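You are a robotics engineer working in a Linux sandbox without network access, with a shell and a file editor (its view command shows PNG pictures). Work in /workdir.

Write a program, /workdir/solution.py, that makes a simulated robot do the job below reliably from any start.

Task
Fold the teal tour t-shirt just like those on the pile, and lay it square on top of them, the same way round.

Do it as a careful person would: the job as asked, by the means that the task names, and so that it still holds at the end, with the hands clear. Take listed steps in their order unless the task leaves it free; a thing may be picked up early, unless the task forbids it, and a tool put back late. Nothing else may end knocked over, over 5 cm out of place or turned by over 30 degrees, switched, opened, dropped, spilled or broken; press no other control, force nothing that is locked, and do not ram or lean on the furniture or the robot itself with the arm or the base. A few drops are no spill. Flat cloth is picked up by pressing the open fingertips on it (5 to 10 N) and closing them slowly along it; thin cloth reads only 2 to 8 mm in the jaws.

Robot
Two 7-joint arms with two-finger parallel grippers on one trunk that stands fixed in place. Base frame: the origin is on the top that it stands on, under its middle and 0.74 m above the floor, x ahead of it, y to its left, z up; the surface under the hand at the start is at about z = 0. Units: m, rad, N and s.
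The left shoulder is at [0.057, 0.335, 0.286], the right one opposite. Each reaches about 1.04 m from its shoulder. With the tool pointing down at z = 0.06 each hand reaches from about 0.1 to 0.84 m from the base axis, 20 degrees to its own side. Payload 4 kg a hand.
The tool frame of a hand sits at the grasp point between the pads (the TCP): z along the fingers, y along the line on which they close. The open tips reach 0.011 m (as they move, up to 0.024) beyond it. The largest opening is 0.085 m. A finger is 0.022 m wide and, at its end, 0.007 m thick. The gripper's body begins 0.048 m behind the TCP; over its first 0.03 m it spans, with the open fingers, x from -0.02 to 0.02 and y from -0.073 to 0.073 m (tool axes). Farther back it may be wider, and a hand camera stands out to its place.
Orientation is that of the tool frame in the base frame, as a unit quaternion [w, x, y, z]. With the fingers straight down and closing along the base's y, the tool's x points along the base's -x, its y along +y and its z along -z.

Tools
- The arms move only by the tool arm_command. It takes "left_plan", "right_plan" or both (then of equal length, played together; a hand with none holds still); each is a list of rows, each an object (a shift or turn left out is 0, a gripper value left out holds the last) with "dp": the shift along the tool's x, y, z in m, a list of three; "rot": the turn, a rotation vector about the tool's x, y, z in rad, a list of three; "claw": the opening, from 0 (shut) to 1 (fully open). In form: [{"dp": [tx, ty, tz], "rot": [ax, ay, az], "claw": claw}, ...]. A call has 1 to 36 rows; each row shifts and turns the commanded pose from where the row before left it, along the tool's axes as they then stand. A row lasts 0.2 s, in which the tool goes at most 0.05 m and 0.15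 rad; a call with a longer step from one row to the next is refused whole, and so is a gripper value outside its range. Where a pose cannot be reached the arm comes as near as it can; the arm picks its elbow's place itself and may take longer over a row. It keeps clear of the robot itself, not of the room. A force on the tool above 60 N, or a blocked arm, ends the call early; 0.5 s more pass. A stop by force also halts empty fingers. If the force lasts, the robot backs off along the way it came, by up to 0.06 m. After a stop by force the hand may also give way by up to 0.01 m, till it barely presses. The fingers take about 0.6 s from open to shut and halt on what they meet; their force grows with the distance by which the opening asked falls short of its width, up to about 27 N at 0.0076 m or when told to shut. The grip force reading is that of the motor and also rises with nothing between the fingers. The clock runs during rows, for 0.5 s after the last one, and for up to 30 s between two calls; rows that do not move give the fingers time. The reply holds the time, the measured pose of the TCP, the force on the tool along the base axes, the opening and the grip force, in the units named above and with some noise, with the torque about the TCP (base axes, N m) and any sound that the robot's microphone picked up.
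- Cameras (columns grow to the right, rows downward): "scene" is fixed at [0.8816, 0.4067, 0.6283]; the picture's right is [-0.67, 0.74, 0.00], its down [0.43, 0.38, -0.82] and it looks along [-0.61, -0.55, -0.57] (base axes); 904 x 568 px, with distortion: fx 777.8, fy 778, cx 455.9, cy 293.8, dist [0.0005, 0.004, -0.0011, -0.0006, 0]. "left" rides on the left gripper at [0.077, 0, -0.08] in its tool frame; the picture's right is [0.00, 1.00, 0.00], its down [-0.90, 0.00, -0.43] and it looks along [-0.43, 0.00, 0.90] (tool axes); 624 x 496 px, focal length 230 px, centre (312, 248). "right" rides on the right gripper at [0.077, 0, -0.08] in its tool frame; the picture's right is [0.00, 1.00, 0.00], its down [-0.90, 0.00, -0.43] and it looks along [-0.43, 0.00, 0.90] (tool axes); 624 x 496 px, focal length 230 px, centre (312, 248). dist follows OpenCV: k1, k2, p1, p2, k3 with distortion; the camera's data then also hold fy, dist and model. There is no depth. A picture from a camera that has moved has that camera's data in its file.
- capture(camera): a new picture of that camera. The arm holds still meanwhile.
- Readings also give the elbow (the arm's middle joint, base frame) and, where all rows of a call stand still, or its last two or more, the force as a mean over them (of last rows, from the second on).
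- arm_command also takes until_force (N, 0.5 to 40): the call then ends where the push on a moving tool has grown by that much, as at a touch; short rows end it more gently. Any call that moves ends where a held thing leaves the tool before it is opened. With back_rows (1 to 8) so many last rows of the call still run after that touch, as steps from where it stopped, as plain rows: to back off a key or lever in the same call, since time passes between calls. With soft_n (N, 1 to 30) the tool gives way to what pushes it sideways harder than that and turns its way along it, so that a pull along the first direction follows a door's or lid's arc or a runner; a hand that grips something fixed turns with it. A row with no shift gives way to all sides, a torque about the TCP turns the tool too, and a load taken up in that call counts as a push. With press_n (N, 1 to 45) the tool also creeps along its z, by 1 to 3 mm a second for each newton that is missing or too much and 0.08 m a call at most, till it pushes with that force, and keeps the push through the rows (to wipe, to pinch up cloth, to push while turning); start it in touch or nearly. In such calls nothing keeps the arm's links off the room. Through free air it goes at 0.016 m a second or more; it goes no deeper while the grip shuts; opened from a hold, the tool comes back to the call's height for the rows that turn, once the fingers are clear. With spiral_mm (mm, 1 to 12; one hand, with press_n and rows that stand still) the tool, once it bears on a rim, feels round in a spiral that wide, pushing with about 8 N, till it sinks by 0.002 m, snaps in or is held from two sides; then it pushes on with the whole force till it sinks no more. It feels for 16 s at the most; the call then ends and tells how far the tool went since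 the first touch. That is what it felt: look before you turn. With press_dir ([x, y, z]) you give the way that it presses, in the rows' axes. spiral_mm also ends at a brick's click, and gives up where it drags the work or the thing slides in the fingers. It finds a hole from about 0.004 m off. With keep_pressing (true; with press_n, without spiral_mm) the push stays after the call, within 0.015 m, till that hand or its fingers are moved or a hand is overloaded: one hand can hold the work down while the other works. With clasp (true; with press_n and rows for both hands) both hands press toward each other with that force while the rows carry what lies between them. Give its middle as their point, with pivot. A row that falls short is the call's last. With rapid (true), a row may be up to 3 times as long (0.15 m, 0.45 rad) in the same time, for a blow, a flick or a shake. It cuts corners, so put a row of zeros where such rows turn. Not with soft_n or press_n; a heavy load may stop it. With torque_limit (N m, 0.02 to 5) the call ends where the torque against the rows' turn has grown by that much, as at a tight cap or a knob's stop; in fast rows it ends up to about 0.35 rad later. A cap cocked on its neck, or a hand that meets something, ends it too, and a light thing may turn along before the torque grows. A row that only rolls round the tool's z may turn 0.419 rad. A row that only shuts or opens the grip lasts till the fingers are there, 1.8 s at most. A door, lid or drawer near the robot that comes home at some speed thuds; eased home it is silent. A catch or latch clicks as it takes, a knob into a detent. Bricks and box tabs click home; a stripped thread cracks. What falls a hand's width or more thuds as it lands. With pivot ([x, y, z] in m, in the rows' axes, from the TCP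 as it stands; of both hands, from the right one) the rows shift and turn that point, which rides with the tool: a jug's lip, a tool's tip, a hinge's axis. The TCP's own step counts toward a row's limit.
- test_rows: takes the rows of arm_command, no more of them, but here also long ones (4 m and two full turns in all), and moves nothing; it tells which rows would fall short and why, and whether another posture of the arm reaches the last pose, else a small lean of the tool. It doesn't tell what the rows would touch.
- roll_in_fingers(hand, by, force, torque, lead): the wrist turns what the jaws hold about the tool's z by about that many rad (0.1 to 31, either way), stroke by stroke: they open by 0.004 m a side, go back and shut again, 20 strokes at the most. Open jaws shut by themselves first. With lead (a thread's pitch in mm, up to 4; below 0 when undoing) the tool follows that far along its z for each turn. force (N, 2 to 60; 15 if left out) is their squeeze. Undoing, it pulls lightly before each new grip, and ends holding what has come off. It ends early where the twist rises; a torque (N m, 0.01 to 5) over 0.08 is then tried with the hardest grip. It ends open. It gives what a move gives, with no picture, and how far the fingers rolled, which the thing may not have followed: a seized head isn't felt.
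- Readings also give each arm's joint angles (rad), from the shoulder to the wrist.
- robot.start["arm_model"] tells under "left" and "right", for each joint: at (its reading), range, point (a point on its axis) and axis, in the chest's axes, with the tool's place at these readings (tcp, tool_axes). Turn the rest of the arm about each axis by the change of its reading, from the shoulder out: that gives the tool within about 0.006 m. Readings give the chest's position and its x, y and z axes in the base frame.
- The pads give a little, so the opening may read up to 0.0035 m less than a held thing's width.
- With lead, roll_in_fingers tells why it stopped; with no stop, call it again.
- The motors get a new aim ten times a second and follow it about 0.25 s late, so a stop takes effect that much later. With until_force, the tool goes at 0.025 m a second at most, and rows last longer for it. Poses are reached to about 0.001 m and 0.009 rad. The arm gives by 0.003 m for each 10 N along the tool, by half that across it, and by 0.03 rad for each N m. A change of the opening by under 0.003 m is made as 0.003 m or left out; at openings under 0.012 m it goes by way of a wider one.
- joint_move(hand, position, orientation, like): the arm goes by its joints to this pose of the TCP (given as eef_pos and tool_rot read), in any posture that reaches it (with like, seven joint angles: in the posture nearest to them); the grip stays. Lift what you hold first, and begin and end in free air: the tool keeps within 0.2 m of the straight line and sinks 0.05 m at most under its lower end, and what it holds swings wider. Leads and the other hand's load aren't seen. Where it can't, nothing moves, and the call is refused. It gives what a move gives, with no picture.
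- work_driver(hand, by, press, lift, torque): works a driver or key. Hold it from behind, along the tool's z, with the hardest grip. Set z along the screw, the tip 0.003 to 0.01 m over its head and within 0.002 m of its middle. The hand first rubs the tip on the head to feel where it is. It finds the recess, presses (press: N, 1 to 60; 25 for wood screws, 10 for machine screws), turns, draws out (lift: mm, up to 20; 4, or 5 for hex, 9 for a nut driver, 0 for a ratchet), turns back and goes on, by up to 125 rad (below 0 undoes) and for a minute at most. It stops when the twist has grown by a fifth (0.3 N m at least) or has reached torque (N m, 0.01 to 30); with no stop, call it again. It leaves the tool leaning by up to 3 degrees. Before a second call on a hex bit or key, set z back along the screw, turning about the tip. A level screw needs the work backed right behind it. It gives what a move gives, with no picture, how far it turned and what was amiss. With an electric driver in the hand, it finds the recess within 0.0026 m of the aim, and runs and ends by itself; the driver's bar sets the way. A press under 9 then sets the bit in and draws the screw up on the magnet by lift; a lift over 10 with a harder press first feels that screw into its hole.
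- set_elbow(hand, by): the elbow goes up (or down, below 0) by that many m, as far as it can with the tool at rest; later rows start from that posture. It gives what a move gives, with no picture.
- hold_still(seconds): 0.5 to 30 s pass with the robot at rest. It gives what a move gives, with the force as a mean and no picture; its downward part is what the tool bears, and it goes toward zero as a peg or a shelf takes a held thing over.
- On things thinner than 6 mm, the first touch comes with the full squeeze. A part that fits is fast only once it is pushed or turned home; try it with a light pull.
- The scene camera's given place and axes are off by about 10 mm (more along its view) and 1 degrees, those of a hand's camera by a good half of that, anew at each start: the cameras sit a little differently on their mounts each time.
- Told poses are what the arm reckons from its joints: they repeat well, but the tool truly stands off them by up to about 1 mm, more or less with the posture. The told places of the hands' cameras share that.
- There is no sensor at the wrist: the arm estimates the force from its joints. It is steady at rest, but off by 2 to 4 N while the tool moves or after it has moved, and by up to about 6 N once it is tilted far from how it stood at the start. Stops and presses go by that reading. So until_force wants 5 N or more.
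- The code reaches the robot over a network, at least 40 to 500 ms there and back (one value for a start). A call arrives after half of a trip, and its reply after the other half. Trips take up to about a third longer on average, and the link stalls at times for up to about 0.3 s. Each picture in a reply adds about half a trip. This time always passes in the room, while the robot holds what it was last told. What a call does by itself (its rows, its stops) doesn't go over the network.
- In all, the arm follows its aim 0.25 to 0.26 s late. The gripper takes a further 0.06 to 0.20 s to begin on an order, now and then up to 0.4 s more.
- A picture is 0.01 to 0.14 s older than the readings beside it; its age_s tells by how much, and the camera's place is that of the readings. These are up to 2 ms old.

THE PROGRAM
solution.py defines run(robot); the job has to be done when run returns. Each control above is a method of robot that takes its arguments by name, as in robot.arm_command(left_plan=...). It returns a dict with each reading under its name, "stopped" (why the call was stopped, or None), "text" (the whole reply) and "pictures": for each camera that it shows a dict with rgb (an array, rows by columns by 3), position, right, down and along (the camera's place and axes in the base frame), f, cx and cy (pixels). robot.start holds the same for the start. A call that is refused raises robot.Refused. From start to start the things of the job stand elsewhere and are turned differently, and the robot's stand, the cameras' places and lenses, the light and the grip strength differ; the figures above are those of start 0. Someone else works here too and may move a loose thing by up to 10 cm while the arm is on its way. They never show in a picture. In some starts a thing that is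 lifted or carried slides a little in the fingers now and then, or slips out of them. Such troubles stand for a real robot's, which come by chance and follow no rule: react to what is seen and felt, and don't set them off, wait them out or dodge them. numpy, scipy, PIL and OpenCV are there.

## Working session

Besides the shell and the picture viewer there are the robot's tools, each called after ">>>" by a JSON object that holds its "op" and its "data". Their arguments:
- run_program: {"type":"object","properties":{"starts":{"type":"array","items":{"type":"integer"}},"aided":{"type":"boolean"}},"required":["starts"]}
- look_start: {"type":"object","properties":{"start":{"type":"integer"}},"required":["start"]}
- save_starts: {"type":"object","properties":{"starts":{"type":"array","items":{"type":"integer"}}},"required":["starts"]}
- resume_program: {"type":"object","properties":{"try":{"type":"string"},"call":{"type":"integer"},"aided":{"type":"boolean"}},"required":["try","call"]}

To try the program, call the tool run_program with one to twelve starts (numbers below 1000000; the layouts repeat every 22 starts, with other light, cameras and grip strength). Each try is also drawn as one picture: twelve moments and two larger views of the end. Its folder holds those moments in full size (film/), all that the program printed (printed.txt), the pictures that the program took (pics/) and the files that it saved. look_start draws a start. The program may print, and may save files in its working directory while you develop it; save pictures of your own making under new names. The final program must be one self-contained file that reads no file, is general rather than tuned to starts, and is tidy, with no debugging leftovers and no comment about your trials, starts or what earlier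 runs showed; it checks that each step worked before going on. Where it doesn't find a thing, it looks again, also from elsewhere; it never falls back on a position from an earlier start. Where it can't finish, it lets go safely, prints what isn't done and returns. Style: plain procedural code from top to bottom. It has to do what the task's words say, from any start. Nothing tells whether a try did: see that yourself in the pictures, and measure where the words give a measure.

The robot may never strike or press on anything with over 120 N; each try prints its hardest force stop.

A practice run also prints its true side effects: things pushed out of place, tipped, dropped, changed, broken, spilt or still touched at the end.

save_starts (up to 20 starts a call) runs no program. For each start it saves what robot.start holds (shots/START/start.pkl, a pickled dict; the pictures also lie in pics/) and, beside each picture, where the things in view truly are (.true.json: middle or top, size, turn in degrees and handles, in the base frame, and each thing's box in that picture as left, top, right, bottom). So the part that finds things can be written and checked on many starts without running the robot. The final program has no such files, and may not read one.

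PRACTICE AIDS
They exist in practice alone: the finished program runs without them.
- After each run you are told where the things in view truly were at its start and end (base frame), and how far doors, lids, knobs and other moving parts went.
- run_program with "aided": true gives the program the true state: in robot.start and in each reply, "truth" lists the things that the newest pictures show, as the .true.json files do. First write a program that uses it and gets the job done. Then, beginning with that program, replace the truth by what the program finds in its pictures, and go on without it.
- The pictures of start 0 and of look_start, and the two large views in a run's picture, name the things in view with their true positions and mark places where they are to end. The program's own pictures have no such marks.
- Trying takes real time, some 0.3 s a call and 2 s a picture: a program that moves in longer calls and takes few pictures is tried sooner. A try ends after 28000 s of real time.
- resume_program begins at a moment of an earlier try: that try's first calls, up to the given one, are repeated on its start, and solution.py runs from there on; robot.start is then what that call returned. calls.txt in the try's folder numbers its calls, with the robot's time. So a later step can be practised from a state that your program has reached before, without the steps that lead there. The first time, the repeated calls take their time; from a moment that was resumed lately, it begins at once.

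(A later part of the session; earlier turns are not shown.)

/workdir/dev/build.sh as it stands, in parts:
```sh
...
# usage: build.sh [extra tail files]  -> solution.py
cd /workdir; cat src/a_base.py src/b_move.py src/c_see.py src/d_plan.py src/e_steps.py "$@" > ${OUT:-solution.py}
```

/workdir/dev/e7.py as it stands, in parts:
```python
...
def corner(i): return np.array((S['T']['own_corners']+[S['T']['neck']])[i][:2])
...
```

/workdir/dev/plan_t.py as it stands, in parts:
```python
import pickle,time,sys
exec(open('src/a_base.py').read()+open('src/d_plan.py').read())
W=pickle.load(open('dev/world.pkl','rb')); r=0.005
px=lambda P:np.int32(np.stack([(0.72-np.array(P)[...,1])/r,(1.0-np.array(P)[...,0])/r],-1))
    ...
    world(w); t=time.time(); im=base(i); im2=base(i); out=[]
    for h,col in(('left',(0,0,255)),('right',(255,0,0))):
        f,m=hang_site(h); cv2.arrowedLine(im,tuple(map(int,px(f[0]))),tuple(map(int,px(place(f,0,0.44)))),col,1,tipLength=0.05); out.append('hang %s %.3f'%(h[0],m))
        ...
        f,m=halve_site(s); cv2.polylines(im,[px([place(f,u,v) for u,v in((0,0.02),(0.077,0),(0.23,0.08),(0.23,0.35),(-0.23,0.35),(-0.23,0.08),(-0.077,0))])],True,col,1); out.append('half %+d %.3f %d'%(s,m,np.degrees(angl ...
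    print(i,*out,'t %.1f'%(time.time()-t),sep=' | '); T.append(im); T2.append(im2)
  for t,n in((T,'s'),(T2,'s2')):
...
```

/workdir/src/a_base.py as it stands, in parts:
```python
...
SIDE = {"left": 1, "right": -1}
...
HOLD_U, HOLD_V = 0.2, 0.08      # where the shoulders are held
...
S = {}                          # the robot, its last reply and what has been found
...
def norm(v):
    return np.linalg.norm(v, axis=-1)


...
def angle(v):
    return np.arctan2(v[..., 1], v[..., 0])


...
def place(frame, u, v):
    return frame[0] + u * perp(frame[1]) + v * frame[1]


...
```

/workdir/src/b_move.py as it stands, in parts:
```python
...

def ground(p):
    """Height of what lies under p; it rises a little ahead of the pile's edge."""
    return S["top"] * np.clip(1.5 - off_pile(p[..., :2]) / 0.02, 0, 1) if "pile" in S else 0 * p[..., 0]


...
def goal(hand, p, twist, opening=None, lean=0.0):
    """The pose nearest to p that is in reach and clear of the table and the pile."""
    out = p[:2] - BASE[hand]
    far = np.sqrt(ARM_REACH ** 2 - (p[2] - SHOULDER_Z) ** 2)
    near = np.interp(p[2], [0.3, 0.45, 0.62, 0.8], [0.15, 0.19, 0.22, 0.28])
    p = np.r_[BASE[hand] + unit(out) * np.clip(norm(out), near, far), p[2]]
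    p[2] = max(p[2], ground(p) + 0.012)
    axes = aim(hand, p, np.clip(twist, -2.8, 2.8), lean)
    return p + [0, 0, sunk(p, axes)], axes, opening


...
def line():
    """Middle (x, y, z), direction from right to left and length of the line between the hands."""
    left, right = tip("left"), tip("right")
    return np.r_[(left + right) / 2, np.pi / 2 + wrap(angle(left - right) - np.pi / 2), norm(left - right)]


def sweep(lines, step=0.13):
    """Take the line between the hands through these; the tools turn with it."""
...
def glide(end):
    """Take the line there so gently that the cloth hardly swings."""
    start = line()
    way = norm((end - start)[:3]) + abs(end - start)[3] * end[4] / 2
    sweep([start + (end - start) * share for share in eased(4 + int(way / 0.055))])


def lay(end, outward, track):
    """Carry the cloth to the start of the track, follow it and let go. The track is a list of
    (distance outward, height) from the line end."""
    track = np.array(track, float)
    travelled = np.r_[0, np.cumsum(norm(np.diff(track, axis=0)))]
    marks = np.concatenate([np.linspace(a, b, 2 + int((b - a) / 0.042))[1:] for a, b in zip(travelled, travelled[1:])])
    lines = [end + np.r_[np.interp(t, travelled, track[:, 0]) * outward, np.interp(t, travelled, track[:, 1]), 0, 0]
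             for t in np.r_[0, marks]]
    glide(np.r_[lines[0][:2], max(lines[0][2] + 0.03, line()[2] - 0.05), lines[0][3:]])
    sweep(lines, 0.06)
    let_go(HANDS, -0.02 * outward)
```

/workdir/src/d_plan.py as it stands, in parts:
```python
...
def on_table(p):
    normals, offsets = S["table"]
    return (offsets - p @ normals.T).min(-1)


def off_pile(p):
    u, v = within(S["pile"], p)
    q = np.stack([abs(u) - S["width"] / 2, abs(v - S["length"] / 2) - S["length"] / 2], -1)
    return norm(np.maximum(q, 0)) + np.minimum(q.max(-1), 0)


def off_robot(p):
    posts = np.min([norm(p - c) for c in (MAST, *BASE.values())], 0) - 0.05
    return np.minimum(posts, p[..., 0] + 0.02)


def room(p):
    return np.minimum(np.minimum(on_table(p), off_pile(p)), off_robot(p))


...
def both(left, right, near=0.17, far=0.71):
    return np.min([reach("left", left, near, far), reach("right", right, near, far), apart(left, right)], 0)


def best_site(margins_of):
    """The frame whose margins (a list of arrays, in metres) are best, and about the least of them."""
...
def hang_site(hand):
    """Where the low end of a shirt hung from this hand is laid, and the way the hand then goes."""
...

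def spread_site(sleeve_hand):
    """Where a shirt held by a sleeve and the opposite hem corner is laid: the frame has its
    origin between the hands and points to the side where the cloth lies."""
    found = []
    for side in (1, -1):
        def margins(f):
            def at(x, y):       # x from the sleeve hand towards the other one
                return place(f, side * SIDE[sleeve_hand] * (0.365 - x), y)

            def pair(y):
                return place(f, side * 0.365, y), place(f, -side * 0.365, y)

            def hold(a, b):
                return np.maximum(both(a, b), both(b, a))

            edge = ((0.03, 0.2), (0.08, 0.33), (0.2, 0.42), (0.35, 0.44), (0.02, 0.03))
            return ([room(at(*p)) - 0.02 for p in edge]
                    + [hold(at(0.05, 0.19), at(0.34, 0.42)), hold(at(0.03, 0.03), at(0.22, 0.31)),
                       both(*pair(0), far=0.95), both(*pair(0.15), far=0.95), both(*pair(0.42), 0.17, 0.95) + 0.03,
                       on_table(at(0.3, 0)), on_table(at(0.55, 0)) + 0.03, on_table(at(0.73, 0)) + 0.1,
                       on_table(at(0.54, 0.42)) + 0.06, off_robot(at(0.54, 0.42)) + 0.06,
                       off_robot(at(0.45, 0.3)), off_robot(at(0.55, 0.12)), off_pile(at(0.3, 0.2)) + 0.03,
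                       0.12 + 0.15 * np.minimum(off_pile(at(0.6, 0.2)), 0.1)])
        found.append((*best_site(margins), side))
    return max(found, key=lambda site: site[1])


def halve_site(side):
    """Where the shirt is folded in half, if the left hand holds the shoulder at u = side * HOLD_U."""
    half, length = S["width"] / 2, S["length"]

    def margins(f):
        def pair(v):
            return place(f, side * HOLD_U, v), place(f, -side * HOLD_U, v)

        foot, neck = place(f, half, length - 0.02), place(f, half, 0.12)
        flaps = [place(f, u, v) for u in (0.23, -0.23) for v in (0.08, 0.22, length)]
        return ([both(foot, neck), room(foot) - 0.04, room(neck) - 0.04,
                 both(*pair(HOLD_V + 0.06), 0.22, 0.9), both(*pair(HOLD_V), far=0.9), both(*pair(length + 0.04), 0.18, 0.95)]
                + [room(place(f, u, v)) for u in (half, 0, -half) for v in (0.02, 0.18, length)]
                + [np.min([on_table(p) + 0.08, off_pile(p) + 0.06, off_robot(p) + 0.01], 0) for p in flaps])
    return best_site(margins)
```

```bash
cd /workdir && grep -h "PRINT\|RESULT" runs/015_*/log.txt | cut -c1-330; python3 - <<'E'
import re
s=open('src/b_move.py').read()
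s=s.replace('''def ground(p):
    """Height of what lies under p; it rises a little ahead of the pile's edge."""
    return S["top"] * np.clip(1.5 - off_pile(p[..., :2]) / 0.02, 0, 1) if "pile" in S else 0 * p[..., 0]
''','''def ground(p, clear=0.012):
    """Height of what lies under p, with the pile taken as wider by clear."""
    return S["top"] * np.clip(1 - (off_pile(p[..., :2]) - clear) / 0.015, 0, 1) if "pile" in S else 0 * p[..., 0]
''')
s=s.replace("p[2] = max(p[2], ground(p) + 0.012)","p[2] = max(p[2], ground(p, 0.028) + 0.012)")
a=s.index("def lay(end")
s=s[:a]+'''def lay(end, outward, track, drift=np.zeros(2)):
    """Carry the cloth to the start of the track, a list of (distance outward, height) from the line end,
    and follow it. For each metre of height the hands keep aside by drift."""
    track = np.array(track, float)
    travelled = np.r_[0, np.cumsum(norm(np.diff(track, axis=0)))]
    marks = np.concatenate([[0]] + [np.linspace(a, b, 2 + int((b - a) / 0.042))[1:] for a, b in zip(travelled, travelled[1:])])
    lines = [end + np.r_[out * outward + up * drift, up, 0, 0]
             for out, up in zip(np.interp(marks, travelled, track[:, 0]), np.interp(marks, travelled, track[:, 1]))]
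    glide(np.r_[lines[0][:2], max(lines[0][2] + 0.03, line()[2] - 0.05), lines[0][3:]])
    sweep(lines, 0.06)


'''
open('src/b_move.py','w').write(s)

s=open('src/d_plan.py').read()
a=s.index("def spread_site"); b=s.index("def halve_site")
s=s[:a]+'''def spread_site(hand, sleeve):
    """Where a shirt comes to lie face up, if this hand holds the sleeve on the side sleeve of u and the other
    one the opposite hem corner. The frame starts between the hands and points to where the cloth lies."""
    def margins(f):
        def at(x, y):       # x from the held sleeve towards the held hem corner
            return place(f, sleeve * (x - 0.365), y)

        def pair(y):
            return (at(0, y), at(0.73, y))[::SIDE[hand]]

        shoulders = (at(0.05, 0.14), at(0.34, 0.37))
        holds = [np.minimum(both(*shoulders[::way]), S["halve"][way * sleeve][1] + 0.015) for way in (1, -1)]
        return ([room(at(*p)) - 0.02 for p in ((0.03, 0.15), (0.08, 0.28), (0.2, 0.37), (0.35, 0.39))]
                + [np.maximum(*holds), both(*pair(0), far=0.97), both(*pair(0.15), far=0.95), both(*pair(0.38), far=0.95) + 0.03,
                   on_table(at(0.02, 0)), on_table(at(0.3, 0)) - 0.03, on_table(at(0.55, 0)), on_table(at(0.73, 0)) + 0.07,
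                   on_table(at(0.54, 0.38)) + 0.06, off_robot(at(0.54, 0.38)) + 0.06, off_robot(at(0.45, 0.25)),
                   off_robot(at(0.55, 0.08)), off_pile(at(0.03, 0.03)) + 0.02, off_pile(at(0.3, 0.15)) + 0.04,
                   0.07 + 0.3 * np.minimum(off_pile(at(0.54, 0.36)), 0.1), 0.12 + 0.15 * np.minimum(off_pile(at(0.6, 0.1)), 0.1)])
    return best_site(margins)


'''+s[b:]
s=s.replace('''        return ([both(foot, neck), room(foot) - 0.04, room(neck) - 0.04,
                 both(*pair(HOLD_V + 0.06), 0.22, 0.9), both(*pair(HOLD_V), far=0.9), both(*pair(length + 0.04), 0.18, 0.95)]
''','''        return ([both(foot, neck), room(foot) - 0.04, room(neck) - 0.04, both(*pair(HOLD_V - 0.03), 0.2, 0.9) + 0.01,
                 both(*pair(HOLD_V), far=0.9), both(*pair(length + 0.04), 0.18, 0.95)]
                + [off_pile(p) - 0.025 for p in pair(HOLD_V)]
''').replace("place(f, half, 0.12)","place(f, half, 0.09)")
open('src/d_plan.py','w').write(s)

s=open('dev/plan_t.py').read()
a=s.index("    for h,col in(('left'"); b=s.index("    print(i,*out")
s=s[:a]+'''    S['halve']={}
    for s,col in((1,(0,160,0)),(-1,(255,0,255))):
        f,m=S['halve'][s]=halve_site(s); cv2.polylines(im,[px([place(f,u,v) for u,v in((0,0.02),(0.077,0),(0.23,0.08),(0.23,0.35),(-0.23,0.35),(-0.23,0.08),(-0.077,0))])],True,col,1); out.append('half %+d %.3f %d'%(s,m,np.degrees(angle(f[1]))))
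    for h,cols in(('left',((0,0,255),(0,255,255))),('right',((255,0,0),(255,255,0)))):
        f,m=hang_site(h); cv2.arrowedLine(im,tuple(map(int,px(f[0]))),tuple(map(int,px(place(f,0,0.44)))),cols[0],1,tipLength=0.05); out.append('hang %s %.3f'%(h[0],m))
        for u,col in zip((1,-1),cols):
            f,m=spread_site(h,u); Q=[place(f,u*(x-0.365),y) for x,y in((0,0),(0.03,0.15),(0.08,0.28),(0.14,0.31),(0.2,0.37),(0.35,0.39),(0.54,0.39),(0.54,0.25),(0.48,0.22),(0.73,0))]
            if m>-0.05: cv2.polylines(im2,[px(Q)],True,col,1)
            out.append('%s%+d %.3f'%(h[0],u,m))
'''+s[b:]
open('dev/plan_t.py','w').write(s)
E
python3 dev/plan_t.py
```

```text
  PRINT [0.61, -0.116] 125.2 u [-0.242, 0.295] vmin 0.005 L [0.324, 0.337, 0.349] top [0.01, 0.009, 0.028, 0.048, 0.058] truth [[-0.231, 0.081], [0.126, 0.043], [0.243, 0.179], [-0.258, 0.113], [0.013, 0.058]]
  RESULT sun [-0.001, 0.197] turn 3.9
  RESULT out 0.055 {'corners': [[0.14, 0.342], [0.133, 0.036], [-0.155, 0.058], [-0.147, 0.396]], 'own_corners': [[0.009, 0.217], [-0.018, 0.119], [-0.046, 0.138], [-0.01, 0.167]], 'neck': [[-0.003, 0.016]]} 0.104
  PRINT [0.588, -0.092] 137.5 u [-0.263, 0.257] vmin 0.008 L [0.313, 0.316, 0.313] top [0.022, 0.011, 0.013, 0.017, 0.017] truth [[-0.244, 0.063], [0.141, 0.065], [0.257, 0.17], [-0.268, 0.146], [-0.008, 0.038]]
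  RESULT sun [-0.005, 0.183] turn -0.9
  RESULT out 0.016 {'corners': [[0.126, 0.343], [0.138, 0.044], [-0.132, 0.029], [-0.122, 0.352]], 'own_corners': [[0.076, 0.143], [0.099, 0.08], [-0.036, 0.152], [-0.041, 0.152]], 'neck': [[-0.009, 0.057]]} 0.112
  PRINT [0.16, -0.113] 34.3 u [-0.177, 0.269] vmin 0.007 L [0.359, 0.364, 0.37] top [0.044, 0.017, 0.025, 0.017, 0.035] truth [[-0.152, 0.149], [0.186, 0.211], [0.217, 0.193], [-0.235, 0.219], [-0.016, 0.019]]
  RESULT sun [0.007, 0.181] turn 3.1
  RESULT out 0.054 {'corners': [[0.125, 0.366], [0.085, 0.038], [-0.12, 0.053], [-0.139, 0.393]], 'own_corners': [[-0.011, 0.192], [0.025, 0.166], [-0.058, 0.125], [-0.034, 0.179]], 'neck': [[-0.04, 0.051]]} 0.11
  PRINT [0.627, 0.124] 161.9 u [-0.269, 0.282] vmin 0.021 L [0.358, 0.365, 0.366] top [0.042, 0.022, 0.043, 0.026, 0.048] truth [[-0.207, 0.238], [0.192, 0.207], [0.24, 0.182], [-0.258, 0.214], [0.005, 0.036]]
  RESULT sun [0.008, 0.168] turn 1.0
  RESULT out 0.026 {'corners': [[-0.135, 0.366], [0.129, 0.349], [0.117, 0.064], [-0.152, 0.057]], 'own_corners': [[0.022, 0.122], [0.05, 0.159], [-0.047, 0.155], [-0.046, 0.186]], 'neck': [[-0.003, 0.074]]} 0.114
  PRINT [0.333, -0.197] 51.6 u [-0.27, 0.297] vmin 0.014 L [0.358, 0.366, 0.367] top [0.04, 0.014, 0.034, 0.016, 0.044] truth [[-0.25, 0.135], [0.16, 0.178], [0.262, 0.22], [-0.198, 0.185], [0.005, 0.025]]
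  RESULT sun [0.012, 0.201] turn 3.2
  RESULT out 0.087 {'corners': [[0.098, 0.396], [0.11, 0.078], [-0.101, 0.065], [-0.156, 0.419]], 'own_corners': [[-0.018, 0.391], [-0.033, 0.364], [-0.067, 0.138], [0.009, 0.198]], 'neck': [[-0.02, 0.064]]} 0.143
  PRINT [0.311, -0.094] 59.5 u [-0.255, 0.273] vmin 0.005 L [0.348, 0.359, 0.367] top [0.033, 0.007, 0.025, 0.014, 0.048] truth [[-0.238, 0.202], [0.154, 0.134], [0.203, 0.175], [-0.249, 0.242], [-0.006, 0.018]]
  RESULT sun [0.004, 0.181] turn -3.8
  RESULT out 0.075 {'corners': [[-0.126, 0.417], [0.129, 0.349], [0.134, 0.079], [-0.132, 0.08]], 'own_corners': [[0.016, 0.297], [-0.06, 0.381], [-0.046, 0.138], [0.008, 0.143]], 'neck': [[-0.013, 0.067]]} 0.127
  PRINT [0.381, -0.086] 69.7 u [-0.226, 0.283] vmin 0.050 L [0.327, 0.336, 0.34] top [0.055, 0.066, 0.077, 0.089, 0.081] truth [[-0.198, 0.106], [0.182, 0.086], [0.279, 0.182], [-0.121, 0.087], [0.032, 0.128]]
  RESULT sun [-0.013, 0.187] turn 4.9
  RESULT out 0.066 {'corners': [[0.127, 0.343], [0.111, 0.063], [-0.151, 0.089], [-0.132, 0.41]], 'own_corners': [[-0.018, 0.282], [-0.057, 0.381], [-0.066, 0.178], [-0.008, 0.165]], 'neck': [[0.016, 0.131]]} 0.112
  PRINT [0.265, -0.126] 44.7 u [-0.233, 0.292] vmin 0.008 L [0.347, 0.358, 0.373] top [0.036, 0.008, 0.031, 0.019, 0.051] truth [[-0.213, 0.163], [0.123, 0.167], [0.264, 0.185], [-0.22, 0.216], [0.0, 0.024]]
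  RESULT sun [0.004, 0.176] turn -2.1
  RESULT out 0.060 {'corners': [[-0.159, 0.404], [0.127, 0.368], [0.115, 0.028], [-0.137, 0.057]], 'own_corners': [[0.019, 0.298], [-0.102, 0.379], [-0.058, 0.151], [0.024, 0.156]], 'neck': [[-0.006, 0.033]]} 0.11
0 | half +1 0.046 52 | half -1 0.039 135 | hang l 0.074 | l+1 0.058 | l-1 0.039 | hang r 0.080 | r+1 0.019 | r-1 0.056 | t 1.2
1 | half +1 0.049 50 | half -1 0.044 134 | hang l 0.076 | l+1 0.061 | l-1 0.039 | hang r 0.080 | r+1 0.020 | r-1 0.055 | t 1.2
2 | half +1 -0.014 22 | half -1 -0.035 130 | hang l 0.014 | l+1 -0.004 | l-1 -0.024 | hang r 0.064 | r+1 -0.033 | r-1 -0.004 | t 1.0
3 | half +1 0.035 75 | half -1 0.026 174 | hang l 0.059 | l+1 0.025 | l-1 0.012 | hang r 0.077 | r+1 0.039 | r-1 0.029 | t 1.1
4 | half +1 0.066 55 | half -1 0.060 137 | hang l 0.079 | l+1 0.078 | l-1 0.050 | hang r 0.080 | r+1 0.042 | r-1 0.073 | t 1.2
5 | half +1 -0.003 14 | half -1 -0.003 132 | hang l 0.047 | l+1 0.009 | l-1 0.007 | hang r 0.039 | r+1 -0.004 | r-1 0.008 | t 0.9
6 | half +1 0.057 72 | half -1 0.035 165 | hang l 0.078 | l+1 0.044 | l-1 0.032 | hang r 0.080 | r+1 0.049 | r-1 0.053 | t 1.2
7 | half +1 0.044 46 | half -1 0.046 122 | hang l 0.074 | l+1 0.055 | l-1 0.046 | hang r 0.079 | r+1 0.005 | r-1 0.054 | t 1.1
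8 | half +1 -0.007 22 | half -1 -0.019 160 | hang l 0.033 | l+1 0.001 | l-1 -0.020 | hang r 0.068 | r+1 -0.029 | r-1 -0.003 | t 1.0
9 | half +1 0.036 72 | half -1 0.026 174 | hang l 0.065 | l+1 0.025 | l-1 0.010 | hang r 0.078 | r+1 0.039 | r-1 0.029 | t 1.1
10 | half +1 0.027 56 | half -1 0.018 135 | hang l 0.068 | l+1 0.041 | l-1 0.025 | hang r 0.079 | r+1 0.017 | r-1 0.029 | t 1.2
11 | half +1 -0.007 12 | half -1 -0.006 -173 | hang l 0.056 | l+1 0.002 | l-1 0.002 | hang r 0.059 | r+1 -0.002 | r-1 0.005 | t 1.1
12 | half +1 0.057 72 | half -1 0.035 165 | hang l 0.074 | l+1 0.043 | l-1 0.030 | hang r 0.079 | r+1 0.049 | r-1 0.041 | t 1.2
13 | half +1 0.021 26 | half -1 0.010 157 | hang l 0.056 | l+1 0.027 | l-1 0.010 | hang r 0.076 | r+1 -0.009 | r-1 0.023 | t 1.0
14 | half +1 -0.035 25 | half -1 -0.043 -167 | hang l -0.001 | l+1 -0.027 | l-1 -0.035 | hang r 0.047 | r+1 -0.042 | r-1 -0.025 | t 0.9
15 | half +1 0.029 5 | half -1 0.014 112 | hang l 0.064 | l+1 0.038 | l-1 0.025 | hang r 0.039 | r+1 0.006 | r-1 0.013 | t 0.9
16 | half +1 0.033 37 | half -1 0.019 135 | hang l 0.066 | l+1 0.043 | l-1 0.023 | hang r 0.079 | r+1 -0.002 | r-1 0.040 | t 1.1
17 | half +1 0.033 25 | half -1 0.034 133 | hang l 0.069 | l+1 0.031 | l-1 0.041 | hang r 0.070 | r+1 -0.003 | r-1 0.042 | t 1.0
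18 | half +1 0.054 47 | half -1 0.047 137 | hang l 0.078 | l+1 0.065 | l-1 0.037 | hang r 0.080 | r+1 0.020 | r-1 0.059 | t 1.2
19 | half +1 0.057 72 | half -1 0.035 165 | hang l 0.073 | l+1 0.044 | l-1 0.025 | hang r 0.079 | r+1 0.049 | r-1 0.039 | t 1.2
20 | half +1 0.048 25 | half -1 0.048 117 | hang l 0.075 | l+1 0.058 | l-1 0.060 | hang r 0.070 | r+1 0.010 | r-1 0.044 | t 1.0
21 | half +1 0.081 67 | half -1 0.071 115 | hang l 0.080 | l+1 0.088 | l-1 0.082 | hang r 0.080 | r+1 0.040 | r-1 0.079 | t 1.2
```

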